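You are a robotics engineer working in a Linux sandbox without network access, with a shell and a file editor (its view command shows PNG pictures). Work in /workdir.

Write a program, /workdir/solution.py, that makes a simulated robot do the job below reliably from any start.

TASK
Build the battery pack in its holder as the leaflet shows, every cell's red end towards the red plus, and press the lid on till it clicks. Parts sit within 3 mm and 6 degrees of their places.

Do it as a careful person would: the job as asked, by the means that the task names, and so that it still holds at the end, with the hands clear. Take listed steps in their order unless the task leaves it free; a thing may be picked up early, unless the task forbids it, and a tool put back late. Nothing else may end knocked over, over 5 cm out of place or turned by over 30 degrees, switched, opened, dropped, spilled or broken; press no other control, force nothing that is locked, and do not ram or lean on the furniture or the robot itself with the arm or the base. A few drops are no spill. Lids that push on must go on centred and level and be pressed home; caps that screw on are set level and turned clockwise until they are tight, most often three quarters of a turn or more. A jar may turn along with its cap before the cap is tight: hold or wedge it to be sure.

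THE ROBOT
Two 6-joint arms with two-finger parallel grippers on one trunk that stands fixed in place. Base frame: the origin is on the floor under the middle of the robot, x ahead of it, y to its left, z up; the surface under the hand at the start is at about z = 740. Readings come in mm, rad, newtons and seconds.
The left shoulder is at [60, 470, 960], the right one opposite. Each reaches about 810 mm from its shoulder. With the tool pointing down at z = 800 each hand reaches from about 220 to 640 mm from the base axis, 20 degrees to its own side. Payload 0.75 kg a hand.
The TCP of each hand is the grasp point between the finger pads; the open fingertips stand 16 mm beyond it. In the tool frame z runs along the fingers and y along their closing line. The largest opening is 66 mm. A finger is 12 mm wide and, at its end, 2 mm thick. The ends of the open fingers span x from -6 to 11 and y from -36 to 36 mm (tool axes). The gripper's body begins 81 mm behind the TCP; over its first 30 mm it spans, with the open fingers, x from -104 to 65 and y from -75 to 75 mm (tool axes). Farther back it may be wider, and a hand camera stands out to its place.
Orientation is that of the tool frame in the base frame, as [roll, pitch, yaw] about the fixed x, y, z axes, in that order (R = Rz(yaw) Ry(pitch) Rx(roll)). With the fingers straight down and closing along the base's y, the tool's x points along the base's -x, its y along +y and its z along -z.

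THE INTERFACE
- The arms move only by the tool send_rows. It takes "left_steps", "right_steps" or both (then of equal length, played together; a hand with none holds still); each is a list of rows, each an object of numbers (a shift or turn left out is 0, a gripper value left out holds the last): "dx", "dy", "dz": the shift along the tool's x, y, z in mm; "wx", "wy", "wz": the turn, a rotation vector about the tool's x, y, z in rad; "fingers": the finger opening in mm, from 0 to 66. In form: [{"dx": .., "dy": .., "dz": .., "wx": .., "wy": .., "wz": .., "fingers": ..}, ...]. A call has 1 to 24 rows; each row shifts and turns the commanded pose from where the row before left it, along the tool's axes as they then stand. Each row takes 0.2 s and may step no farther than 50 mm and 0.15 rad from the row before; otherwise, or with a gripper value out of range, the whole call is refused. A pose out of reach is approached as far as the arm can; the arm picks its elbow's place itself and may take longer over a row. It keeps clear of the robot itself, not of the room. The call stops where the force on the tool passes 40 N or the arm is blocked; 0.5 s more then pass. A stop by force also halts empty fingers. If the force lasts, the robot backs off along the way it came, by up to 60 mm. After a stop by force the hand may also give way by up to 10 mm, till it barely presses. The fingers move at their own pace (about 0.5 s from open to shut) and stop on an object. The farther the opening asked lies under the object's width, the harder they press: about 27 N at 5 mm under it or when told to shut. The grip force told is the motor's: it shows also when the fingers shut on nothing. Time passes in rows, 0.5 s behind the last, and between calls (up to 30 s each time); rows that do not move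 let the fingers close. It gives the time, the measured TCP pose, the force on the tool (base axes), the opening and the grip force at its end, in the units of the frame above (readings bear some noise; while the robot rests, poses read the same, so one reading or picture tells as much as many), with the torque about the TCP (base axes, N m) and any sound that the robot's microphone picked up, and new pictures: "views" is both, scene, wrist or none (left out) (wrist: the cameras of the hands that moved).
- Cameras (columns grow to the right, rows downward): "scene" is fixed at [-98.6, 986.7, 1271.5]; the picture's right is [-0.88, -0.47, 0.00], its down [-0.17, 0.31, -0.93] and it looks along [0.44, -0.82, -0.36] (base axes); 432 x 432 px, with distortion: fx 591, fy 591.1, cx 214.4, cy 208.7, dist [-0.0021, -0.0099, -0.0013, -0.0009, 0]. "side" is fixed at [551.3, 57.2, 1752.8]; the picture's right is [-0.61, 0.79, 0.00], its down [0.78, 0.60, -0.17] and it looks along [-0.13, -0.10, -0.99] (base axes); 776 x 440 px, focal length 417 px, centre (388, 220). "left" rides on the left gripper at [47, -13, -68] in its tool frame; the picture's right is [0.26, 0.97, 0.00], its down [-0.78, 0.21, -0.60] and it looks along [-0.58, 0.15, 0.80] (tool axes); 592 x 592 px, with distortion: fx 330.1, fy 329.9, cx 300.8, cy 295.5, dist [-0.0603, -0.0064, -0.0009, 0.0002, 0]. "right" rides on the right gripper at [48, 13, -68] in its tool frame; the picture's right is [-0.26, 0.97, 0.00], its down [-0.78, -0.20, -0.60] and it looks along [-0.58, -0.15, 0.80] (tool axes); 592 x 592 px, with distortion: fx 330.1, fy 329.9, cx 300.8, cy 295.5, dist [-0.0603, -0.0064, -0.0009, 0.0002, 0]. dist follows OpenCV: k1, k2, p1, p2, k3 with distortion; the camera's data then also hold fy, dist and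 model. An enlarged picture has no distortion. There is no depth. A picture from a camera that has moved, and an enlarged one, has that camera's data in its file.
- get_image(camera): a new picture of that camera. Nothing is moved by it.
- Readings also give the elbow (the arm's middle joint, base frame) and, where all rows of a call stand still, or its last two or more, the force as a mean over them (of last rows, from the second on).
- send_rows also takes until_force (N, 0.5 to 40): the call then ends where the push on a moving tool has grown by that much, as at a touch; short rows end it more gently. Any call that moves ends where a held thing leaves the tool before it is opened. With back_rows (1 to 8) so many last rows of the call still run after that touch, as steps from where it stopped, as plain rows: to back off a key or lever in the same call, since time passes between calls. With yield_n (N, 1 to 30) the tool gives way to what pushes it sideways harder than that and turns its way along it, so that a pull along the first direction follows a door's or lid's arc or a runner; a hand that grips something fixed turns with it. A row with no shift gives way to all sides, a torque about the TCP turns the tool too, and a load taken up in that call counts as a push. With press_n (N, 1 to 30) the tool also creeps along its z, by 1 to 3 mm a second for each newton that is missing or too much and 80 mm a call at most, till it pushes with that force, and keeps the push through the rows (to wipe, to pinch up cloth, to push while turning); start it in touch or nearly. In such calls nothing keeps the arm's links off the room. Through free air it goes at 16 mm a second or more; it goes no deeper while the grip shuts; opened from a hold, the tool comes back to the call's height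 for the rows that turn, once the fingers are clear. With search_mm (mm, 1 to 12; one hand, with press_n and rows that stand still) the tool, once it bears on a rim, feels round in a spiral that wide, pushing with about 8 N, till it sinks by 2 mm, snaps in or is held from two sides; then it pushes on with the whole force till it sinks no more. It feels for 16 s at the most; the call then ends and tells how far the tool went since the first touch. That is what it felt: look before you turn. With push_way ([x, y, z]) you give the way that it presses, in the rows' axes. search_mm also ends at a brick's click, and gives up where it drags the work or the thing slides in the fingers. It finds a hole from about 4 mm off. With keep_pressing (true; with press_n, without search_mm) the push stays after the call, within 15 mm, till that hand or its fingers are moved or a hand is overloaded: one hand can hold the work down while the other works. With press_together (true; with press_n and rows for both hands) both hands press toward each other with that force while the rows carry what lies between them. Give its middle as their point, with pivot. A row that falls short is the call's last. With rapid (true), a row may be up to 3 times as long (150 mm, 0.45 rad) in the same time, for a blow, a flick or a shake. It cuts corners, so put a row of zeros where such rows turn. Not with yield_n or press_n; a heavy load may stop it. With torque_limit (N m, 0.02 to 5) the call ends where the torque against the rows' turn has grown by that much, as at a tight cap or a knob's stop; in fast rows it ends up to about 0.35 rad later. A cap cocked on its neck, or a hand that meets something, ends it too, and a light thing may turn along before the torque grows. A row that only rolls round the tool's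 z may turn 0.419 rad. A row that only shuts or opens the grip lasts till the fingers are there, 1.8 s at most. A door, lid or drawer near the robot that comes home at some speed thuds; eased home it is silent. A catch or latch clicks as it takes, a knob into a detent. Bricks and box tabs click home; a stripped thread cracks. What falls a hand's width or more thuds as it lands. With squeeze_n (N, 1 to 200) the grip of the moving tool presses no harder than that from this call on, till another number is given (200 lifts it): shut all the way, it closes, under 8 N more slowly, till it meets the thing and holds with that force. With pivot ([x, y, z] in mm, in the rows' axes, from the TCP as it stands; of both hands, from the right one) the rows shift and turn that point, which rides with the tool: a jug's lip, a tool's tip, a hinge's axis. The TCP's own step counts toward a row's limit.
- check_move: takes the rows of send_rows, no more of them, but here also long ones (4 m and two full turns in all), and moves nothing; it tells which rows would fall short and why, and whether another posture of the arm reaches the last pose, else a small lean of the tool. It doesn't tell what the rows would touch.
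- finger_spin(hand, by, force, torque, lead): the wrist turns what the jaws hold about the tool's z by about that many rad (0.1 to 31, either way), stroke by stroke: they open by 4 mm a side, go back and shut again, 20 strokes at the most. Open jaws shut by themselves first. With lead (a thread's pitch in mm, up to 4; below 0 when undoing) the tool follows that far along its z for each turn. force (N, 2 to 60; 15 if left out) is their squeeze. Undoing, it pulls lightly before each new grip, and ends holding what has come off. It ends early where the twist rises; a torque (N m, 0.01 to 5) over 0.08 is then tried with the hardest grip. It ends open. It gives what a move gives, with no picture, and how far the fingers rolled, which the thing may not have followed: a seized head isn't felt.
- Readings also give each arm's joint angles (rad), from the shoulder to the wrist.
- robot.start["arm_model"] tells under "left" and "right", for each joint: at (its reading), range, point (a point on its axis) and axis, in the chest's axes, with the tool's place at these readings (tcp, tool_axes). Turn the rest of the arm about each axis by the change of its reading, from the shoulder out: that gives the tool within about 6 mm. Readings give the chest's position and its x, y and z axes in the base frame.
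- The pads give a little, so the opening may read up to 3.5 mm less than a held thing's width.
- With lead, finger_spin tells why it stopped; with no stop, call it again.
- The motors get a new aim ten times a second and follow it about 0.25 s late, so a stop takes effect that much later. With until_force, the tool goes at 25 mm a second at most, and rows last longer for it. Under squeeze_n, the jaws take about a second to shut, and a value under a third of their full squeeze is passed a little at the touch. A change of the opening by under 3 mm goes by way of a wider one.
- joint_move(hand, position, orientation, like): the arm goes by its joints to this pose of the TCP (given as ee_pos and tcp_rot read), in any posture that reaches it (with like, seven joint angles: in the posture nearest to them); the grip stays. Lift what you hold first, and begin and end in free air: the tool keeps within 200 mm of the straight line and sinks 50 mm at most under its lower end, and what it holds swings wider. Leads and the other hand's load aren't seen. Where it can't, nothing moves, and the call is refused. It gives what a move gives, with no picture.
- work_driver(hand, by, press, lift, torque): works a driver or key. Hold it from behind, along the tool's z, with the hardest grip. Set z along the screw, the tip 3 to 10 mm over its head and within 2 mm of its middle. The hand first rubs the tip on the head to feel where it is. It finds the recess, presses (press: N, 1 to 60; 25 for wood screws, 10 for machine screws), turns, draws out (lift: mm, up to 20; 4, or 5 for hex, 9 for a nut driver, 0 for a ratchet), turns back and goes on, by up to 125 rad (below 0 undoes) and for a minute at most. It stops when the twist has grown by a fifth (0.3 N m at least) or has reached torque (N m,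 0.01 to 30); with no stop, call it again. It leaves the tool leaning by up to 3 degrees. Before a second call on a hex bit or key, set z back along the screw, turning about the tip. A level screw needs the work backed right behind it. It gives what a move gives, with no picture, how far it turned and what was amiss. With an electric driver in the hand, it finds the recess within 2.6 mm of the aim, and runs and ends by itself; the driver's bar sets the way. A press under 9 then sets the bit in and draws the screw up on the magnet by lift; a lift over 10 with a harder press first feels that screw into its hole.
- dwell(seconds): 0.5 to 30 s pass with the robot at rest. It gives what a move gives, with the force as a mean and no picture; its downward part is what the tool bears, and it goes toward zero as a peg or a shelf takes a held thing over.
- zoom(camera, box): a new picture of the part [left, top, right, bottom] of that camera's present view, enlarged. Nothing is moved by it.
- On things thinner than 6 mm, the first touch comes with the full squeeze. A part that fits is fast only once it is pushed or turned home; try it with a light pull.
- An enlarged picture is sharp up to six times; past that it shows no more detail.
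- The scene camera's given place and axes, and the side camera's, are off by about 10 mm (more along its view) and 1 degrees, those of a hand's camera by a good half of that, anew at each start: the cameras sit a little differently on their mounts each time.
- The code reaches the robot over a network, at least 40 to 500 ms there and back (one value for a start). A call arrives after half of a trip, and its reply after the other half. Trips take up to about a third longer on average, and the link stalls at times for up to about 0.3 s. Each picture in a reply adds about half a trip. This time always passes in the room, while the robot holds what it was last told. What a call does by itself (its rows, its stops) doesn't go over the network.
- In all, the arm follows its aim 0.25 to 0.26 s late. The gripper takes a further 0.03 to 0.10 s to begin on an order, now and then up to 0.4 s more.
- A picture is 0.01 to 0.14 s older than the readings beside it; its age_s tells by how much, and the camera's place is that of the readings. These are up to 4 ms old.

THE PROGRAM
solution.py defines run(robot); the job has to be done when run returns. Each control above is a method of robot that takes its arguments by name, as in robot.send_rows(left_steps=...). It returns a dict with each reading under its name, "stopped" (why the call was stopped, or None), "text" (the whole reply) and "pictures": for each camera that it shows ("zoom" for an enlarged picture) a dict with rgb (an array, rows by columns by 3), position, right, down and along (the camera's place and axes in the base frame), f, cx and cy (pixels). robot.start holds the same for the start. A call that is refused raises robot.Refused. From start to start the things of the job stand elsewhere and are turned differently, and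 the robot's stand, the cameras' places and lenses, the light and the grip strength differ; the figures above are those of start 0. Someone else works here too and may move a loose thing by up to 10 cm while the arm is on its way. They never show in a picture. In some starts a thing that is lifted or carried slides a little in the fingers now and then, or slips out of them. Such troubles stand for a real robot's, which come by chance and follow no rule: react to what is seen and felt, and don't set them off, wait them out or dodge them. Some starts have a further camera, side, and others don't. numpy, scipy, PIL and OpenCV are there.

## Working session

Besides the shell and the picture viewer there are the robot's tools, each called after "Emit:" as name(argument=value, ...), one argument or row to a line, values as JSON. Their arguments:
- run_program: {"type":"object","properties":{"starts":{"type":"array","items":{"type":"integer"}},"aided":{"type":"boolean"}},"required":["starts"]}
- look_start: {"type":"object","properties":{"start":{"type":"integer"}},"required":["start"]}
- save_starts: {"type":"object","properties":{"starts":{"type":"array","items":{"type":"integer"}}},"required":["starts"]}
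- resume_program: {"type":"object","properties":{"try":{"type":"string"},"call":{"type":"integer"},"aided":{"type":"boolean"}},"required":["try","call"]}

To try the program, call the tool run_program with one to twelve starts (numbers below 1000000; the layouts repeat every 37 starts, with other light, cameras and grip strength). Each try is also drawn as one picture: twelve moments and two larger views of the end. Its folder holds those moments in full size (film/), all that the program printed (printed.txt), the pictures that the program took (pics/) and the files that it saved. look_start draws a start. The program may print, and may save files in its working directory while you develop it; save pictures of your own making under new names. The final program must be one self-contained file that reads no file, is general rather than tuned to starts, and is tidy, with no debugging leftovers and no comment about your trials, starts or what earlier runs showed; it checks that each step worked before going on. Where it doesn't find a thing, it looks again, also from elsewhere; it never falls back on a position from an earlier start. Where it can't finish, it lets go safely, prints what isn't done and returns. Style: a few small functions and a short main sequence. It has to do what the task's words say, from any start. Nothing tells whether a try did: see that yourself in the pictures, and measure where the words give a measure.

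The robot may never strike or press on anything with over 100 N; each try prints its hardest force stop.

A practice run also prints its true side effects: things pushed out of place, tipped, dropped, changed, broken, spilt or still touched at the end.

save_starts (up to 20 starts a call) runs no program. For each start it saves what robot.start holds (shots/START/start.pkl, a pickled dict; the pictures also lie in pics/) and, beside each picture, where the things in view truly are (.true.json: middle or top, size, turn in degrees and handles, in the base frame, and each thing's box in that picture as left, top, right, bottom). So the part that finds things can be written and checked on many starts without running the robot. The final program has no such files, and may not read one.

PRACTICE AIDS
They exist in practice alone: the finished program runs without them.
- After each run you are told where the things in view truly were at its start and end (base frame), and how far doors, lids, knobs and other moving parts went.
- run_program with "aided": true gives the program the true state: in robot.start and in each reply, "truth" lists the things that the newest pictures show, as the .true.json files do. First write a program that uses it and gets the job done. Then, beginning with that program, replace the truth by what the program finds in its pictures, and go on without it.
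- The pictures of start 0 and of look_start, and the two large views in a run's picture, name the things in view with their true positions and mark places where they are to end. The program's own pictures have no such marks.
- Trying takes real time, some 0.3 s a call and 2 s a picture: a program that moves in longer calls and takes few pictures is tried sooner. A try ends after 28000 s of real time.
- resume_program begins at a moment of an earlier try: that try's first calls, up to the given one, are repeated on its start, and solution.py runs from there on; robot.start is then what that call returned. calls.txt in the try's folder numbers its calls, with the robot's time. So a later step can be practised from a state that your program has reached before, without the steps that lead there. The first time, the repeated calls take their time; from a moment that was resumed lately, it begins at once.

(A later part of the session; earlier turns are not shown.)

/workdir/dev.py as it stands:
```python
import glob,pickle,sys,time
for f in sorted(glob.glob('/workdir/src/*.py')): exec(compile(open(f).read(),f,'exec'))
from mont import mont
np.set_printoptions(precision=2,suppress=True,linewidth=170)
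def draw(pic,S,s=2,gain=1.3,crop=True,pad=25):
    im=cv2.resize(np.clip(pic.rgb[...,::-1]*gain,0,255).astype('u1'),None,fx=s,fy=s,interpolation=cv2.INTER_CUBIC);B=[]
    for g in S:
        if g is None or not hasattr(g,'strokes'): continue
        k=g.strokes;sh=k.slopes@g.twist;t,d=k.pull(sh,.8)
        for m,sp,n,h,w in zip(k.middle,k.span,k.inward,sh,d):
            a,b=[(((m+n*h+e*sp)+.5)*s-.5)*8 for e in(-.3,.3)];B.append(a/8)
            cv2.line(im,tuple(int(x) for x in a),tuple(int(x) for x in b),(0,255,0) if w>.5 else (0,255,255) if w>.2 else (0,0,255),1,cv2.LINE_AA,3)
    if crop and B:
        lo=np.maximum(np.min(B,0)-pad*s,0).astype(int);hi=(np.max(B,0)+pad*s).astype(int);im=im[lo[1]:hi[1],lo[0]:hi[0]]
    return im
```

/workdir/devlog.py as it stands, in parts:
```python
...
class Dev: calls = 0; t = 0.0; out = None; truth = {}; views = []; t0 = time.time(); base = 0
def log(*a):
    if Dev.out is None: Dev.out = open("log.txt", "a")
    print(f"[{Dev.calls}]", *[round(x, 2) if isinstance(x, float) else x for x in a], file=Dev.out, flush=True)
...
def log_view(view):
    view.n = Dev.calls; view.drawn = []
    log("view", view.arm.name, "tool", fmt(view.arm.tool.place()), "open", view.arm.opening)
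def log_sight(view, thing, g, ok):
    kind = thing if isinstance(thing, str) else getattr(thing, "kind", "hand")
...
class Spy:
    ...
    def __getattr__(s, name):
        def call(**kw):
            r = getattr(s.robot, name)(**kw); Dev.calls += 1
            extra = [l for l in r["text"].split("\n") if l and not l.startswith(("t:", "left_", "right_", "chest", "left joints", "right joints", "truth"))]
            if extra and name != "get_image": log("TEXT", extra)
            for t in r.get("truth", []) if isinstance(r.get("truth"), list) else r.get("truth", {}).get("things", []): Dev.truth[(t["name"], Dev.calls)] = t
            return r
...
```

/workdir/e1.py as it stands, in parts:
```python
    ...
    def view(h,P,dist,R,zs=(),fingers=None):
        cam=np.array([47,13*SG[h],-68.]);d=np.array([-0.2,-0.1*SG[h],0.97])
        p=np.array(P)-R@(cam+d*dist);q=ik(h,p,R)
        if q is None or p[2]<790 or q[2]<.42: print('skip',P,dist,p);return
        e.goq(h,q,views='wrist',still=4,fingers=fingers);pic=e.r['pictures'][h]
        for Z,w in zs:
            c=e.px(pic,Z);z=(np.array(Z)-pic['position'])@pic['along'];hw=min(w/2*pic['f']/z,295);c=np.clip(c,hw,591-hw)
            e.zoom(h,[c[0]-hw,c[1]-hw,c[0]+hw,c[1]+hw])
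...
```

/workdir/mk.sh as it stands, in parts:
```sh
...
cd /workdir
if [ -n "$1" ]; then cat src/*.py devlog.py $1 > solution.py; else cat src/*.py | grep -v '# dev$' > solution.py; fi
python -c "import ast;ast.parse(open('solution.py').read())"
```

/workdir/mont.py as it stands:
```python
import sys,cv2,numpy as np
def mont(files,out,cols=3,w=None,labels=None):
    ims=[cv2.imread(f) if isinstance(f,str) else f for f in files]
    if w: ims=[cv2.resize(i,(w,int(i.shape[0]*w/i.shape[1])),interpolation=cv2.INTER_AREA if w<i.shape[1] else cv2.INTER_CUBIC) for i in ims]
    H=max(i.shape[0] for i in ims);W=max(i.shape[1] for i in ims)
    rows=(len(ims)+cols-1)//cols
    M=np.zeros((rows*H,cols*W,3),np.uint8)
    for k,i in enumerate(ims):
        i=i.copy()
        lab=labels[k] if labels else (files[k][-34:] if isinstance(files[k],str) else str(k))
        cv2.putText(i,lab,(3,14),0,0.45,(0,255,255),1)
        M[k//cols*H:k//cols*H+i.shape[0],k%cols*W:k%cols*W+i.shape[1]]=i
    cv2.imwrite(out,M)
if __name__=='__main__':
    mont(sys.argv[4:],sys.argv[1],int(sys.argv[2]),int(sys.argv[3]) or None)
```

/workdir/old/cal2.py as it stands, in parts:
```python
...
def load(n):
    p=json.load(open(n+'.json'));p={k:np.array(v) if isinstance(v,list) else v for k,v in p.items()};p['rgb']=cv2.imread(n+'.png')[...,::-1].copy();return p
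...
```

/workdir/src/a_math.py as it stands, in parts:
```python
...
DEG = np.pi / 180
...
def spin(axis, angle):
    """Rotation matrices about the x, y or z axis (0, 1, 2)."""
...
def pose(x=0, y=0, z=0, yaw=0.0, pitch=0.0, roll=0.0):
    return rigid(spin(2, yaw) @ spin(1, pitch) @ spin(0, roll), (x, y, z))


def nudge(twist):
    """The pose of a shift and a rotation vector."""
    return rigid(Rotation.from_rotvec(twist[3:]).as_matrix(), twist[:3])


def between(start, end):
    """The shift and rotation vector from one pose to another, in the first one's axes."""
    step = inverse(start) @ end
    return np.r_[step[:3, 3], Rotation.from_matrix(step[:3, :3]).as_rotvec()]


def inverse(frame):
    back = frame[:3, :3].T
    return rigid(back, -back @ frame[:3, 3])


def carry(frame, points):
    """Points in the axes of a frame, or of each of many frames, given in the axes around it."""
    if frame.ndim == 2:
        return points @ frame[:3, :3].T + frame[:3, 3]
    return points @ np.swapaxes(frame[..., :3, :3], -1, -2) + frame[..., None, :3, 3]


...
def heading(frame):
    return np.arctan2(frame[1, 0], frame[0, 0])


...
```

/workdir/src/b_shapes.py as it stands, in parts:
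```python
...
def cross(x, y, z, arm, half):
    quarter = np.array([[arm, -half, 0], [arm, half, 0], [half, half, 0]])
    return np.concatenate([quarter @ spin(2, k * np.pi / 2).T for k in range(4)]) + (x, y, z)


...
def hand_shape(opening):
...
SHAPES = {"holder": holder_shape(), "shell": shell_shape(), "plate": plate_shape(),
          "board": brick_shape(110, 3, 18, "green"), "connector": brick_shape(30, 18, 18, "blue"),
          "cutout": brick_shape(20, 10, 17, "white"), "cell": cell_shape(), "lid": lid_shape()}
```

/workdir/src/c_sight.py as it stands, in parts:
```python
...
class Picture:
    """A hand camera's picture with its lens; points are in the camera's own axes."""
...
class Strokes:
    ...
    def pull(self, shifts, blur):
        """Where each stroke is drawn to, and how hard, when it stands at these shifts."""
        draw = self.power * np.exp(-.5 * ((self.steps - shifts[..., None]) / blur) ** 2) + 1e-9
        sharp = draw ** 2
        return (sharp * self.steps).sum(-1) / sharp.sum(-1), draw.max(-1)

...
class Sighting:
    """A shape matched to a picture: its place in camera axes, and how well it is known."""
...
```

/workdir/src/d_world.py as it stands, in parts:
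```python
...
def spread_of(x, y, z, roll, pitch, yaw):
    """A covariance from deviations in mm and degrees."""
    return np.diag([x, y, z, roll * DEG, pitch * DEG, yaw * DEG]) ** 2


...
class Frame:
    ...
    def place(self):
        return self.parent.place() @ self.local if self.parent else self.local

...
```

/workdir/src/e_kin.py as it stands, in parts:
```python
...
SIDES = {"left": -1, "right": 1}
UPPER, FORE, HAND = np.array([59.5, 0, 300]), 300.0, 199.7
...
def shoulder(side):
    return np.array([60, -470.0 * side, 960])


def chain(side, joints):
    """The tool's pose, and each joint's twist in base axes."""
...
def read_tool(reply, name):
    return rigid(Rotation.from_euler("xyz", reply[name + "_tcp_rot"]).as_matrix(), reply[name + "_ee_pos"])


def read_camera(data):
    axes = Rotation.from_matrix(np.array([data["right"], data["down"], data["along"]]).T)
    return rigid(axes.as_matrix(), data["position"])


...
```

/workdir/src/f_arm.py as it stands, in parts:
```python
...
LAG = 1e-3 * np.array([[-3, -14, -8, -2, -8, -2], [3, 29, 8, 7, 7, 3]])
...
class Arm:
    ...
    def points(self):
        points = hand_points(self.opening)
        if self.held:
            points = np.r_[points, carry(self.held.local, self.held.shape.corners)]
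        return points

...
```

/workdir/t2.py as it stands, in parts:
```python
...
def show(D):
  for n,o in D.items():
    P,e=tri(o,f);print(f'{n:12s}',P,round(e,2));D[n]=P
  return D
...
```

```bash
cd /workdir && python -c "
import pickle,collections
L=pickle.load(open('lay.pkl','rb'))
c=collections.Counter((t['name'],tuple(t['size'])) for k in L for t in L[k]['things'])
for k,v in sorted(c.items()):print(k,v)
"
cat > show.py <<'E'
# show.py run n[:kind] ... -> overlays
import sys,pickle,glob,json,cv2,numpy as np
from mont import mont
def sights(run):
    S=[];f=open(f'/workdir/runs/{run}/sights.pkl','rb')
    while True:
        try:S.append(pickle.load(f))
        except EOFError:return S
def picfile(run,n,arm):
    base=int(open(f'/workdir/runs/{run}/base.txt').read()) if glob.glob(f'/workdir/runs/{run}/base.txt') else 0
    F=sorted(glob.glob(f'/workdir/runs/{run}/pics/*_{arm}.png'))
    return [f for f in F if int(f.split('/')[-1].split('_')[0])==n+base][0]
def overlay(run,S,n,kinds=None,s=2,gain=1.3,pad=30,lines=True,allof=False):
    G=[g for g in S if g['n']==n];im=cv2.imread(picfile(run,n,G[0]['arm'])) if G else cv2.imread(glob.glob(f'/workdir/runs/{run}/pics/{n:03d}_*.png')[0])
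    im=cv2.resize(np.clip(im*float(gain),0,255).astype('u1'),None,fx=s,fy=s,interpolation=cv2.INTER_CUBIC);B=[]
    for g in G:
        if kinds and g['kind'] not in kinds: continue
        if not kinds and not g['ok'] and not allof: continue
        for x,y,a,b,w in np.array(g['lines'],float):
            p,q=[((np.array([x+e*a,y+e*b])+.5)*s-.5)*8 for e in(-.3,.3)];B.append(p/8)
            if lines: cv2.line(im,tuple(int(v) for v in p),tuple(int(v) for v in q),(0,255,0) if w>.5 else (0,255,255) if w>.2 else (0,0,255),1,cv2.LINE_AA,3)
    if kinds and B:
        lo=np.maximum(np.min(B,0)-pad*s,0).astype(int);hi=(np.max(B,0)+pad*s).astype(int);im=im[lo[1]:hi[1],lo[0]:hi[0]]
    return im
if __name__=='__main__':
    A=[];Lb=[];run=None;opt=dict(s=1.,gain=1.3,pad=30,cols=3,w=0,lines=1)
    for a in sys.argv[1:]:
        if '=' in a: k,v=a.split('=');opt[k]=float(v);continue
        if 'start' in a: run=a;S=sights(run);continue
        n,*k=a.split(':');A.append(overlay(run,S,int(n),k,opt['s'],opt['gain'],opt['pad'],opt['lines'],True));Lb.append(run+' '+a)
    mont(A,'/workdir/tmp/m.png',min(len(A),int(opt['cols'])),int(opt['w']) or None,Lb)
E
ls runs/012_start0/pics | head -30 | tr '\n' ' '; python show.py s=2 cols=2 012_start0 60:shell 58:holder
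```

```text
('blue pack connector', (30.0, 18.0, 18.0)) 37
('green guard board', (110.0, 3.0, 18.0)) 37
('grey pack shell', (216.0, 98.0, 13.0)) 37
('lithium cell', (65.0, 18.0, 18.0)) 296
('nickel contact plate', (3.0, 62.0, 18.0)) 148
('white thermal cutout', (20.0, 10.0, 17.0)) 37
000_left.json 000_left.png 000_right.json 000_right.png 000_scene.json 000_scene.png 000_side.json 000_side.png 004_left.json 004_left.png 010_left.json 010_left.png 017_left.json 017_left.png 021_left.json 021_left.png 027_left.json 027_left.png 034_left.json 034_left.png 038_left.json 038_left.png 044_right.json 044_right.png 051_right.json 051_right.png 058_right.json 058_right.png 062_right.json 062_right.png Traceback (most recent call last):
  File "/workdir/show.py", line 30, in <module>
    n,*k=a.split(':');A.append(overlay(run,S,int(n),k,opt['s'],opt['gain'],opt['pad'],opt['lines'],True));Lb.append(run+' '+a)
                               ~~~~~~~^^^^^^^^^^^^^^^^^^^^^^^^^^^^^^^^^^^^^^^^^^^^^^^^^^^^^^^^^^^^^^^^^^
  File "/workdir/show.py", line 14, in overlay
    G=[g for g in S if g['n']==n];im=cv2.imread(picfile(run,n,G[0]['arm'])) if G else cv2.imread(glob.glob(f'/workdir/runs/{run}/pics/{n:03d}_*.png')[0])
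                                                ~~~~~~~^^^^^^^^^^^^^^^^^^^
  File "/workdir/show.py", line 12, in picfile
    return [f for f in F if int(f.split('/')[-1].split('_')[0])==n+base][0]
           ~~~~~~~~~~~~~~~~~~~~~~~~~~~~~~~~~~~~~~~~~~~~~~~~~~~~~~~~~~~~~^^^
IndexError: list index out of range
```

```bash
cd /workdir && python - <<'E'
s=open('devlog.py').read()
s=s.replace('''    view.n = Dev.calls; view.drawn = []
''','''    view.n = Dev.calls
    cv2.imwrite(f"v{view.n}.png", Dev.last["rgb"][..., ::-1]); pickle.dump({k: v for k, v in Dev.last.items() if k != "rgb"}, open(f"v{view.n}.pkl", "wb"))
''').replace('''            extra = [l''','''            if name == "get_image": Dev.last = r["pictures"][kw["camera"]]
            extra = [l''')
open('devlog.py','w').write(s)
s=open('show.py').read()
i,j=s.index("def picfile"),s.index("def overlay")
s=s[:i]+"def picfile(run,n,arm=None): return f'/workdir/runs/{run}/v{n}.png'\n"+s[j:]
s=s.replace("im=cv2.imread(picfile(run,n,G[0]['arm'])) if G else cv2.imread(glob.glob(f'/workdir/runs/{run}/pics/{n:03d}_*.png')[0])","im=cv2.imread(picfile(run,n))")
open('show.py','w').write(s)
import glob,re,shutil,json,pickle,numpy as np
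for r in glob.glob('runs/012_*'):
    N=[int(m) for m in re.findall(r'\[(\d+)\] view',open(r+'/log.txt').read())]
    F=sorted(f for f in glob.glob(r+'/pics/*.png') if '000_' not in f)
    assert len(N)==len(F)
    for n,f in zip(N,F):
        shutil.copy(f,f'{r}/v{n}.png');j=json.load(open(f[:-4]+'.json'))
        pickle.dump({k:np.array(v) if isinstance(v,list) else v for k,v in j.items()},open(f'{r}/v{n}.pkl','wb'))
print(j)
E
python show.py s=2 cols=2 012_start0 60:shell 58:holder
```

```text
{'position': [515.8, -212.1, 1054.7], 'right': [0.9483, 0.2669, 0.1719], 'down': [0.2138, -0.9372, 0.2757], 'along': [0.2347, -0.2247, -0.9458], 'f': 330.1, 'cx': 300.8, 'cy': 295.5, 'fy': 329.9, 'dist': [-0.0603, -0.0064, -0.0009, 0.0002, 0], 'model': 'radial', 'age_s': 0.016}
```

View /workdir/tmp/m.png

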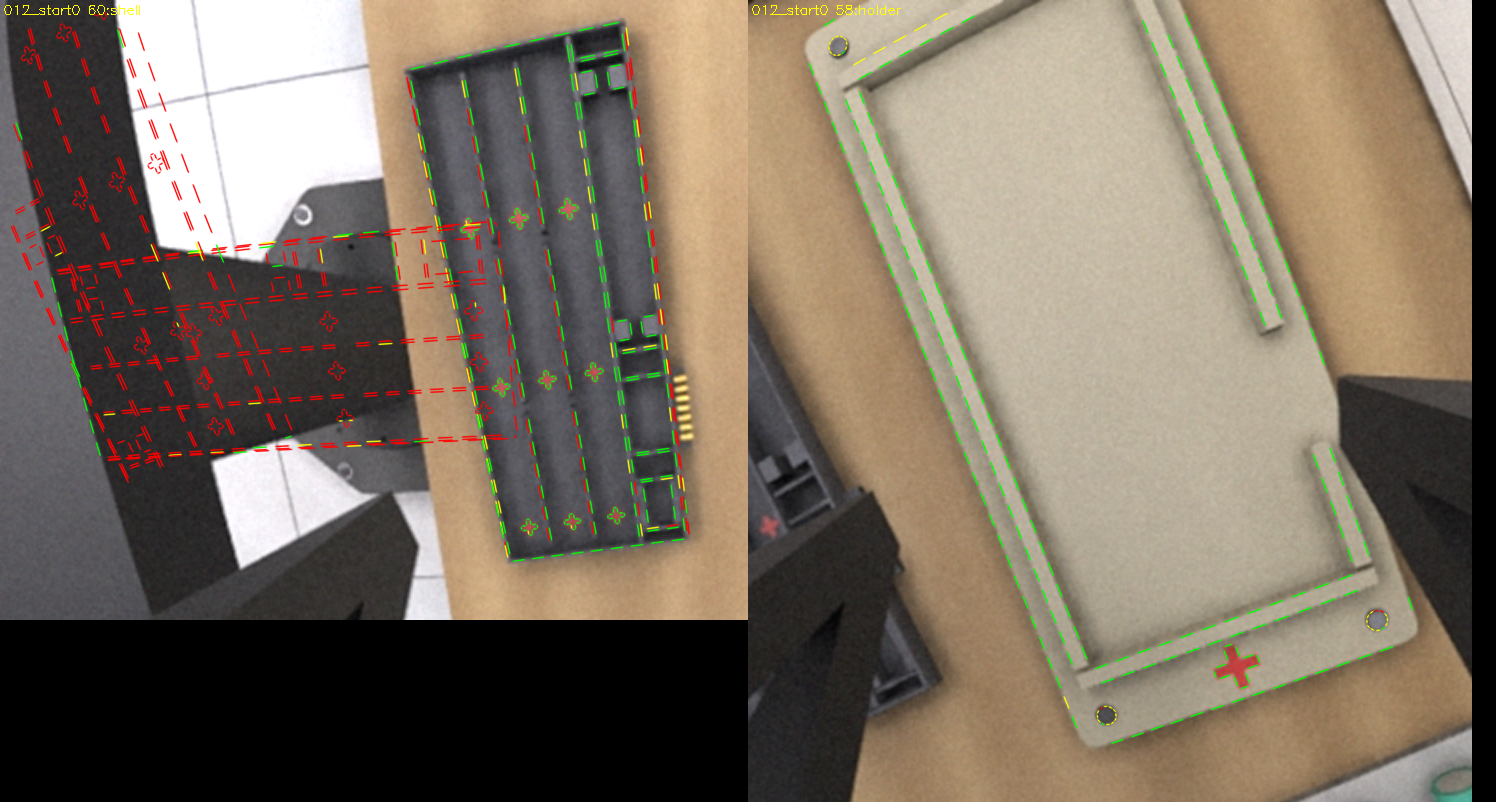

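```bash
cd /workdir && cat > ba.py <<'E'
from dev import *
from show import sights
from scipy.optimize import least_squares
def loadpic(run,n):
    d=pickle.load(open(f'/workdir/runs/{run}/v{n}.pkl','rb'));d['rgb']=cv2.imread(f'/workdir/runs/{run}/v{n}.png')[...,::-1];return d
def shape_of(k,g): return hand_shape(round(g['opening'],1)) if k=='hand' else SHAPES[k]
def refit(run,g,slack=None,place=None):
    pic=Picture(loadpic(run,g['n']));p,sp,cov=g['args']
    cov=[(shape_of(k,g),q.astype(float),m) for k,q,m in cov]
    return pic,Sighting(pic,shape_of(g['kind'],g),p if place is None else place,sp if slack is None else slack,cov)
def collect(run):
    O=[];places=[]
    for g in sights(run):
        if not g['ok']: continue
        pic,s=refit(run,g,spread_of(1,1,1,.5,.5,.5) if g['kind'] in('holder','shell','lid') else spread_of(.3,.3,.3,.2,.2,.2),g['place'])
        k=s.strokes;t,w=k.pull(k.slopes@s.twist,.8);m=w>.3
        d=loadpic(run,g['n']);d.pop('rgb')
        O.append(dict(n=g['n'],arm=g['arm'],kind=g['kind'],read=g['read'],P=k.points[m],px=(k.middle+k.inward*t[:,None])[m],nrm=k.inward[m],w=np.sqrt(w*k.size)[m],d=d,world=g['camera']@s.place@nudge(s.twist),incam=s.place@nudge(s.twist)))
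    return O
if __name__=='__main__':
    pickle.dump({r:collect(r) for r in sys.argv[1:]},open('ba.pkl','wb'))
E
python ba.py 012_start0 012_start6 012_start18 012_start33
cat > ba2.py <<'E'
from ba import *
D=pickle.load(open('ba.pkl','rb'))
def proj(P,d,k):
    x,y=P[:,0]/P[:,2],P[:,1]/P[:,2];k1,k2,p1,p2,k3=d['dist'];k1=k1+k[3];r2=x*x+y*y;g=1+r2*(k1+r2*k2)
    return np.c_[d['cx']+k[1]+d['f']*(1+k[0])*(x*g+2*p1*x*y+p2*(r2+2*x*x)),d['cy']+k[2]+d['fy']*(1+k[0])*(y*g+2*p2*x*y+p1*(r2+2*y*y))]
# per-view free pose, shared lens
for run,O in D.items():
  for arm in SIDES:
    Q=[o for o in O if o['arm']==arm and o['kind']=='holder']
    def res(x,lens):
        k=np.zeros(4);k[lens]=x[:len(lens)]*np.array([.01,1,1,.01])[lens];X=x[len(lens):].reshape(-1,6)
        return np.concatenate([((proj(carry(o['incam']@nudge(t*[1,1,1,.01,.01,.01]),o['P']),o['d'],k)-o['px'])*o['nrm']).sum(1)*o['w'] for o,t in zip(Q,X)])
    out=[]
    for lens in([],[0],[0,1,2,3]):
        r=least_squares(res,np.zeros(len(lens)+6*len(Q)),args=(lens,),loss='soft_l1',f_scale=.3);out.append((round(float(np.sqrt(2*r.cost/len(r.fun))),3),r.x[:len(lens)]))
    print(run,arm,Q[0]['d']['f'],*out)
E
python ba2.py
```

```text
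012_start0 left 330.1 (0.116, array([], dtype=float64)) (0.116, array([-0.12])) (0.115, array([-0.06, -1.07, -1.05,  0.09]))
012_start0 right 330.1 (0.119, array([], dtype=float64)) (0.119, array([-0.17])) (0.118, array([-0.34, -0.38, -1.64, -0.02]))
012_start6 left 330.1 (0.145, array([], dtype=float64)) (0.145, array([0.32])) (0.144, array([ 0.25, -0.88, -0.76, -0.05]))
012_start6 right 330.1 (0.133, array([], dtype=float64)) (0.133, array([0.3])) (0.131, array([ 0.73, -1.02, -1.07, -0.11]))
012_start18 left 330.1 (0.137, array([], dtype=float64)) (0.137, array([0.28])) (0.134, array([ 0.58, -1.58, -1.6 , -0.17]))
012_start18 right 330.1 (0.151, array([], dtype=float64)) (0.151, array([-0.09])) (0.149, array([-0.4 ,  2.28, -0.94,  0.09]))
012_start33 left 330.1 (0.154, array([], dtype=float64)) (0.152, array([1.08])) (0.152, array([ 0.97, -0.53, -0.21,  0.04]))
012_start33 right 330.1 (0.131, array([], dtype=float64)) (0.131, array([0.37])) (0.129, array([ 0.59,  0.81, -1.69,  0.  ]))
```

```bash
cd /workdir && cat > ba3.py <<'E'
from ba import *
import re
D=pickle.load(open('ba.pkl','rb'))
def proj(P,d):
    x,y=P[:,0]/P[:,2],P[:,1]/P[:,2];k1,k2,p1,p2,k3=d['dist'];r2=x*x+y*y;g=1+r2*(k1+r2*k2)
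    return np.c_[d['cx']+d['f']*(x*g+2*p1*x*y+p2*(r2+2*x*x)),d['cy']+d['fy']*(y*g+2*p2*x*y+p1*(r2+2*y*y))]
def torque(side,q):
    T,J=chain(side,q);w=T[:3,3]-200*T[:3,2];el=shoulder(side)+spin(2,side*q[0])@spin(1,q[1])@UPPER
    t=np.zeros(6)
    for m,p,n in((.8,(shoulder(side)+el)/2,2),(.8,(el+w)/2,3),(.9,T[:3,3]-130*T[:3,2],6)):
        t[:n]+=(-m*9.81*(J[2]+np.cross(J[3:].T,p)[:,2])/1000)[:n]
    return t
for run,O in D.items():
    log=open(f'runs/{run}/log.txt').read();st=pickle.load(open(f'shots/{run.split("start")[1]}/start.pkl','rb'))
    for o in O:
        lag=[(int(n),l) for n,l in re.findall(r'\[(\d+)\]  move '+o['arm']+r' .*lag \[([^\]]*)\]',log) if int(n)<=o['n']][-1][1]
        o['way']=np.sign(np.array(lag.split(),float)-1e3*LAG.mean(0));o['tq']=torque(SIDES[o['arm']],o['read'])
        o['mount']=inverse(read_tool(st,o['arm']))@read_camera(st['pictures'][o['arm']])
        def r(t): return ((proj(carry(o['incam']@nudge(t),o['P']),o['d'])-o['px'])*o['nrm']).sum(1)*o['w']
        J=np.array([(r(1e-5*e)-r(0*e))/1e-5 for e in np.eye(6)]).T/.3
        F=J.T@J;F=np.linalg.inv(np.eye(6)+F@spread_of(.1,.1,.1,.04,.04,.04))@F;o['L']=np.linalg.cholesky((F+F.T)/2+1e-9*np.eye(6)).T
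    D[run]=[o for o in O if o['kind'] in('holder','hand','shell')]
EXTRA=dict(sag=(6,.01),back=(6,.003),gain=(6,.01),links=(4,2.),base=(5,np.array([3,3,3,.005,.005])),bend=(2,.005))
def model(o,p):
    s=SIDES[o['arm']];q=o['read']+p['off']+p.get('sag',0)*o['tq']+p.get('back',0)*o['way']+p.get('gain',0)*(o['read']-[.7,.3,1,0,1.4,0])
    l=p.get('links',np.zeros(4));b=p.get('base',np.zeros(5));e=p.get('bend',np.zeros(2))
    T=pose(*(shoulder(s)+b[:3]),0,b[3],b[4])@pose(yaw=s*q[0],pitch=q[1])@pose(59.5+l[0],0,300+l[1],0,q[2],e[0])@pose(0,0,300+l[2],s*q[3],q[4],e[1])@pose(0,0,199.7+l[3],s*q[5])
    return T,o['mount']@nudge(p['mount'])
def fit(run,extra,show=False):
    O=D[run];spec=[('off',6,.04),('mount',6,np.array([5,5,5,.012,.012,.012]))]+[(k,*EXTRA[k]) for k in extra if k in EXTRA]
    n=sum(s[1] for s in spec);W0={k:[o['world'] for o in O if o['kind']==k] for k in('holder','shell')}
    def unpack(x):
        P={}
        for a,arm in enumerate(SIDES):
            i=a*n;P[arm]={}
            for k,m,sd in spec:P[arm][k]=x[i:i+m]*sd;i+=m
        y=x[2*n:];W={k:pose(W0[k][-1][0,3]+30*y[3*j],W0[k][-1][1,3]+30*y[3*j+1],740,heading(W0[k][-1])+.1*y[3*j+2]) for j,k in enumerate(W0) if W0[k]}
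        return P,W,{'holder':1+.01*y[6]*('hs' in extra),'shell':1+.01*y[7]*('ss' in extra),'hand':1}
    def errs(x):
        P,W,sc=unpack(x)
        for o in O:
            T,M=model(o,P[o['arm']]);pred=inverse(M) if o['kind']=='hand' else inverse(T@M)@W[o['kind']]
            pred[:3,3]/=sc[o['kind']];yield o,between(o['incam'],pred)
    res=lambda x:np.concatenate([o['L']@e for o,e in errs(x)]+[x])
    r=least_squares(res,np.zeros(2*n+8));P,W,sc=unpack(r.x)
    E=np.array([e for o,e in errs(r.x) if o['kind']=='holder'])/[1,1,1,DEG,DEG,DEG]
    print(run,extra,'chi2 %.0f'%(2*r.cost),'rms',np.sqrt((E**2).mean(0)),W['holder'][:2,3],'%.2f'%(heading(W['holder'])/DEG),'%.4f %.4f'%(sc['holder'],sc['shell']))
    if show:
        for a in P:print('   ',a,{k:(v*(1 if k in('links','base') else 1e3)).round(1) for k,v in P[a].items() if k!='mount'})
if __name__=='__main__':
  for run in D:
    for ex in([],['hs','ss'],['ss','sag'],['ss','back'],['ss','gain'],['ss','links'],['ss','base'],['ss','bend']): fit(run,ex)
E
python ba3.py
```

```text
012_start0 [] chi2 1483 rms [0.36 0.29 0.38 0.18 0.19 0.07] [508.08  -5.08] -90.27 1.0000 1.0000
012_start0 ['hs', 'ss'] chi2 645 rms [0.31 0.26 0.27 0.2  0.21 0.07] [508.69  -4.3 ] -90.20 0.9981 0.9833
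012_start0 ['ss', 'sag'] chi2 515 rms [0.31 0.18 0.2  0.2  0.19 0.06] [508.16  -3.75] -90.16 1.0000 0.9852
012_start0 ['ss', 'back'] chi2 484 rms [0.26 0.25 0.29 0.2  0.18 0.06] [508.59  -4.69] -90.16 1.0000 0.9867
012_start0 ['ss', 'gain'] chi2 486 rms [0.34 0.16 0.2  0.2  0.2  0.05] [508.35  -4.18] -90.16 1.0000 0.9860
012_start0 ['ss', 'links'] chi2 493 rms [0.31 0.2  0.18 0.15 0.22 0.05] [507.58  -6.27] -90.27 1.0000 0.9873
012_start0 ['ss', 'base'] chi2 431 rms [0.25 0.2  0.2  0.18 0.15 0.06] [508.03  -5.47] -89.97 1.0000 0.9884
012_start0 ['ss', 'bend'] chi2 584 rms [0.28 0.28 0.29 0.2  0.18 0.08] [508.64  -4.45] -90.14 1.0000 0.9850
012_start6 [] chi2 878 rms [0.26 0.23 0.32 0.35 0.18 0.11] [506.27  45.72] -89.40 1.0000 1.0000
012_start6 ['hs', 'ss'] chi2 512 rms [0.26 0.21 0.28 0.29 0.21 0.11] [505.24  44.75] -89.43 0.9979 0.9869
012_start6 ['ss', 'sag'] chi2 442 rms [0.26 0.19 0.29 0.29 0.21 0.09] [503.92  44.28] -89.42 1.0000 0.9909
012_start6 ['ss', 'back'] chi2 390 rms [0.28 0.15 0.29 0.32 0.2  0.09] [505.24  45.16] -89.41 1.0000 0.9889
012_start6 ['ss', 'gain'] chi2 396 rms [0.24 0.2  0.29 0.23 0.22 0.08] [502.73  44.89] -89.36 1.0000 0.9932
012_start6 ['ss', 'links'] chi2 417 rms [0.26 0.21 0.34 0.27 0.16 0.06] [502.21  41.84] -89.60 1.0000 0.9883
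012_start6 ['ss', 'base'] chi2 319 rms [0.17 0.2  0.3  0.18 0.09 0.07] [504.71  45.36] -89.33 1.0000 0.9923
012_start6 ['ss', 'bend'] chi2 480 rms [0.22 0.22 0.32 0.31 0.16 0.11] [505.81  44.81] -89.42 1.0000 0.9883
012_start18 [] chi2 2018 rms [0.91 0.59 0.48 0.77 0.19 0.13] [508.57  88.59] -89.91 1.0000 1.0000
012_start18 ['hs', 'ss'] chi2 1337 rms [0.91 0.49 0.5  0.59 0.29 0.13] [507.21  87.16] -90.06 0.9880 0.9823
012_start18 ['ss', 'sag'] chi2 1344 rms [0.84 0.46 0.46 0.72 0.21 0.09] [505.28  88.62] -89.80 1.0000 0.9918
012_start18 ['ss', 'back'] chi2 1337 rms [0.86 0.44 0.56 0.74 0.2  0.12] [508.28  87.39] -89.92 1.0000 0.9891
012_start18 ['ss', 'gain'] chi2 1112 rms [0.97 0.39 0.4  0.5  0.29 0.15] [501.48  92.24] -89.59 1.0000 0.9921
012_start18 ['ss', 'links'] chi2 1324 rms [0.96 0.4  0.49 0.49 0.33 0.1 ] [503.36  88.29] -89.80 1.0000 0.9913
012_start18 ['ss', 'base'] chi2 933 rms [0.91 0.4  0.48 0.49 0.22 0.08] [502.78  89.7 ] -89.75 1.0000 0.9912
012_start18 ['ss', 'bend'] chi2 1623 rms [0.77 0.61 0.53 0.7  0.16 0.14] [507.51  88.2 ] -89.90 1.0000 0.9904
012_start33 [] chi2 2927 rms [0.94 0.93 1.   0.6  0.49 0.2 ] [551.33 -66.77] -90.46 1.0000 1.0000
012_start33 ['hs', 'ss'] chi2 2176 rms [0.85 0.78 0.71 0.54 0.39 0.14] [552.39 -62.75] -90.29 0.9849 0.9719
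012_start33 ['ss', 'sag'] chi2 1070 rms [0.62 0.34 0.79 0.6  0.44 0.16] [552.14 -64.37] -90.38 1.0000 0.9860
012_start33 ['ss', 'back'] chi2 1613 rms [0.72 0.51 0.89 0.61 0.49 0.15] [549.73 -67.7 ] -90.55 1.0000 0.9887
012_start33 ['ss', 'gain'] chi2 1414 rms [0.61 0.58 0.81 0.58 0.44 0.15] [549.45 -67.6 ] -90.62 1.0000 0.9857
012_start33 ['ss', 'links'] chi2 1804 rms [0.63 0.72 0.72 0.46 0.29 0.1 ] [552.69 -64.25] -90.37 1.0000 0.9890
012_start33 ['ss', 'base'] chi2 2443 rms [0.93 0.84 0.81 0.5  0.42 0.16] [554.07 -63.91] -90.14 1.0000 0.9873
012_start33 ['ss', 'bend'] chi2 2264 rms [0.92 0.79 0.9  0.62 0.44 0.19] [550.5  -66.05] -90.44 1.0000 0.9870
```

```bash
cd /workdir && python - <<'E'
s=open('ba3.py').read()
s=s.replace("740,heading(W0[k][-1])","740+(5*y[8] if k=='holder' and 'hz' in extra else 0),heading(W0[k][-1])").replace("np.zeros(2*n+8)","np.zeros(2*n+9)").replace("W['holder'][:2,3]","W['holder'][:3,3],W['shell'][:2,3]")
s=s.replace("([],['hs','ss'],['ss','sag'],['ss','back'],['ss','gain'],['ss','links'],['ss','base'],['ss','bend'])","(['hz'],['hz','hs','ss'],['hz','sag'],['hz','back'],['hz','sag','back'])")
open('ba3.py','w').write(s)
E
python ba3.py; for r in 0 6 18 33; do grep "see holder\|see hand" runs/012_start$r/log.txt | awk '{printf "%s %s  ", $1,$4}'; echo; done
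```

```text
012_start0 ['hz'] chi2 699 rms [0.34 0.29 0.32 0.31 0.18 0.07] [507.85  -4.62 744.88] [345.97   0.84] -90.30 1.0000 1.0000
012_start0 ['hz', 'hs', 'ss'] chi2 608 rms [0.32 0.26 0.25 0.23 0.18 0.06] [508.16  -4.48 742.44] [346.75   1.12] -90.25 0.9969 0.9893
012_start0 ['hz', 'sag'] chi2 535 rms [0.32 0.21 0.21 0.25 0.19 0.06] [506.5   -4.41 744.72] [345.14   0.76] -90.26 1.0000 1.0000
012_start0 ['hz', 'back'] chi2 504 rms [0.29 0.27 0.31 0.25 0.17 0.06] [506.89  -5.72 744.26] [344.76   0.63] -90.28 1.0000 1.0000
012_start0 ['hz', 'sag', 'back'] chi2 373 rms [0.22 0.26 0.17 0.21 0.18 0.04] [506.05  -6.05 744.34] [344.54   0.63] -90.29 1.0000 1.0000
012_start6 ['hz'] chi2 633 rms [0.24 0.24 0.36 0.47 0.1  0.1 ] [505.52  44.56 743.29] [353.66  52.56] -89.46 1.0000 1.0000
012_start6 ['hz', 'hs', 'ss'] chi2 512 rms [0.26 0.21 0.28 0.3  0.21 0.11] [505.23  44.73 740.09] [353.18  52.42] -89.43 0.9978 0.9871
012_start6 ['hz', 'sag'] chi2 463 rms [0.25 0.21 0.31 0.36 0.16 0.08] [503.42  43.73 742.11] [352.13  51.82] -89.44 1.0000 1.0000
012_start6 ['hz', 'back'] chi2 459 rms [0.26 0.18 0.32 0.43 0.14 0.08] [504.64  44.93 742.98] [353.68  52.95] -89.43 1.0000 1.0000
012_start6 ['hz', 'sag', 'back'] chi2 356 rms [0.25 0.14 0.28 0.36 0.17 0.06] [503.32  44.39 742.19] [352.99  51.94] -89.41 1.0000 1.0000
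012_start18 ['hz'] chi2 1845 rms [0.86 0.62 0.54 0.85 0.14 0.12] [508.14  88.45 742.35] [363.25 105.16] -89.90 1.0000 1.0000
012_start18 ['hz', 'hs', 'ss'] chi2 1317 rms [0.87 0.5  0.52 0.64 0.25 0.12] [506.86  87.03 741.68] [362.22 104.01] -90.05 0.9873 0.9864
012_start18 ['hz', 'sag'] chi2 1391 rms [0.78 0.47 0.46 0.77 0.2  0.08] [504.39  88.37 742.04] [359.74 104.46] -89.77 1.0000 1.0000
012_start18 ['hz', 'back'] chi2 1429 rms [0.78 0.48 0.65 0.85 0.14 0.12] [508.05  87.24 742.71] [362.13 103.74] -89.92 1.0000 1.0000
012_start18 ['hz', 'sag', 'back'] chi2 909 rms [0.61 0.34 0.52 0.73 0.2  0.08] [503.65  89.38 743.08] [358.47 104.49] -89.80 1.0000 1.0000
012_start33 ['hz'] chi2 2832 rms [0.96 0.93 1.07 0.69 0.55 0.21] [551.55 -66.41 742.25] [402.6  -67.55] -90.47 1.0000 1.0000
012_start33 ['hz', 'hs', 'ss'] chi2 2138 rms [0.83 0.77 0.66 0.49 0.34 0.13] [552.76 -62.51 737.38] [401.82 -60.58] -90.24 0.9857 0.9646
012_start33 ['hz', 'sag'] chi2 1278 rms [0.66 0.37 0.83 0.63 0.48 0.17] [551.37 -65.24 741.89] [403.64 -65.67] -90.43 1.0000 1.0000
012_start33 ['hz', 'back'] chi2 1744 rms [0.75 0.53 0.93 0.63 0.51 0.17] [548.44 -68.91 741.38] [400.6  -71.37] -90.62 1.0000 1.0000
012_start33 ['hz', 'sag', 'back'] chi2 875 rms [0.53 0.39 0.75 0.57 0.35 0.13] [548.79 -67.89 741.72] [403.67 -68.57] -90.65 1.0000 1.0000
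[3] 0.91/50  [3] 0.76/172  [7] 0.78/54  [7] 0.75/195  [12] 0.96/53  [12] 0.76/176  [15] 0.97/50  [15] 0.71/230  [19] 0.65/49  [19] 0.67/183  [24] 0.91/55  [24] 0.76/160  [27] 0.93/50  [27] 0.74/198  [31] 0.85/48  [31] 0.74/191  [36] 0.88/52  [36] 0.74/169  [41] 0.84/53  [41] 0.75/181  [44] 0.89/49  [44] 0.71/224  [48] 0.84/50  [48] 0.75/137  [52] 0.83/53  [52] 0.60/180  [58] 0.79/48  [58] 0.75/199  
[3] 0.76/48  [3] 0.57/184  [6] 0.81/56  [6] 0.55/162  [10] 0.94/52  [10] 0.58/213  [13] 0.79/48  [13] 0.55/218  [18] 0.87/49  [18] 0.52/153  [23] 0.90/53  [23] 0.58/235  [28] 0.86/48  [28] 0.57/198  [32] 0.86/48  [32] 0.63/195  [36] 0.85/55  [36] 0.61/188  [41] 0.79/51  [41] 0.57/174  [45] 0.75/48  [45] 0.56/177  [49] 0.88/55  [49] 0.60/141  [53] 0.89/53  [53] 0.63/220  [56] 0.92/48  [56] 0.61/210  
[3] 0.71/49  [3] 0.69/172  [7] 0.74/174  [10] 0.59/51  [10] 0.71/192  [14] 0.60/49  [14] 0.68/191  [17] 0.58/88  [22] 0.56/159  [28] 0.55/49  [28] 0.67/166  [31] 0.97/49  [31] 0.68/159  [33] 0.82/49  [35] 0.90/49  [37] 0.94/49  [37] 0.69/191  [42] 0.71/55  [42] 0.68/187  [46] 0.96/53  [46] 0.67/192  [52] 0.65/49  [52] 0.60/217  [55] 0.73/55  [55] 0.69/190  [59] 0.85/54  [59] 0.62/189  [62] 0.88/49  [62] 0.69/209  
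[3] 0.62/49  [3] 0.64/109  [5] 0.57/49  [7] 0.65/49  [7] 0.64/160  [11] 0.67/169  [16] 0.45/52  [16] 0.62/175  [19] 0.55/49  [19] 0.60/182  [23] 0.58/158  [26] 0.67/213  [31] 0.59/49  [31] 0.65/184  [35] 0.58/47  [35] 0.68/178  [39] 0.69/209  [43] 0.68/179  [46] 0.47/48  [46] 0.64/195  [51] 0.60/183  [60] 0.73/48  [64] 0.47/48  [68] 0.54/48  
```

```bash
cd /workdir && python show.py s=1 cols=3 gain=1.8 012_start33 3 7 31 012_start18 3 10 17; grep "hand" runs/012_start33/log.txt | head -9; grep "hand" runs/012_start18/log.txt | head -7
```

```text
[3]   see hand 0.62/49 way 9.0 (446.1 42.5 977.7 | -165.3 -14.6 -102.6) [-1.25  6.81  3.6   0.23 -0.3  -1.14]
[5]   see hand 0.57/49 way 9.0 (451.1 120.1 987.7 | -164.0 -14.8 -104.0) [-0.05  0.02  0.11 -0.06 -0.03 -0.05]
[7]   see hand 0.65/49 way 9.0 (466.2 23.9 966.7 | -163.3 -28.7 -108.2) [ 0.01  0.01 -0.02  0.01 -0.02 -0.02]
[11]   NOT hand 0.06/44 way 9.0 (470.5 5.9 941.8 | 162.0 -29.8 8.4) [-0.05  0.03 -0.06  0.02 -0.02  0.02]
[16]   see hand 0.45/52 way 9.0 (510.1 65.4 868.0 | -140.2 -38.2 -126.7) [ 0.1   0.3  -0.1   0.23  0.    0.01]
[19]   see hand 0.55/49 way 9.0 (488.7 -16.1 874.3 | -149.1 -12.8 -107.9) [-0.04 -0.06  0.04 -0.02  0.    0.  ]
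[23]   NOT hand 0.06/34 way 9.0 (428.1 26.7 878.9 | 140.1 -38.1 26.3) [-0.02 -0.   -0.02 -0.   -0.    0.  ]
[26]   NOT hand 0.22/52 way 9.0 (509.5 2.2 860.3 | 163.1 -28.2 -11.7) [-0.02  0.13 -0.07  0.05  0.01  0.01]
[31]   see hand 0.59/49 way 9.0 (515.9 13.5 896.2 | -162.9 -29.1 -88.7) [-0.02 -0.07  0.03 -0.02  0.01  0.  ]
[3]   see hand 0.71/49 way 9.0 (463.1 51.6 974.2 | -166.0 -15.0 -123.2) [ 3.56  1.59  5.51 -0.5   0.34 -0.86]
[7]   NOT hand 0.21/49 way 9.0 (459.5 86.9 957.6 | -178.9 -14.5 -0.3) [-0.18  0.14 -0.23  0.11  0.01  0.05]
[10]   see hand 0.59/51 way 9.0 (415.1 101.3 911.6 | 179.6 -30.6 -20.3) [ 0.18  0.48 -0.13  0.08  0.04 -0.06]
[14]   see hand 0.60/49 way 9.0 (452.2 153.1 856.5 | -147.1 -25.9 -135.5) [-0.02 -0.25  0.   -0.01  0.02  0.03]
[17]   NOT hand 0.15/36 way 9.0 (379.7 102.0 921.2 | -148.4 -13.6 -107.8) [-0.1   0.1  -0.12  0.05  0.    0.03]
[22]   NOT hand 0.24/51 way 9.0 (375.2 110.2 829.4 | -141.0 -37.4 -86.6) [ 0.02  0.13 -0.03  0.02  0.   -0.04]
[28]   see hand 0.55/49 way 9.0 (462.4 131.2 894.5 | 179.3 -29.0 -80.0) [-0.03 -0.16  0.04 -0.03  0.02  0.01]
```

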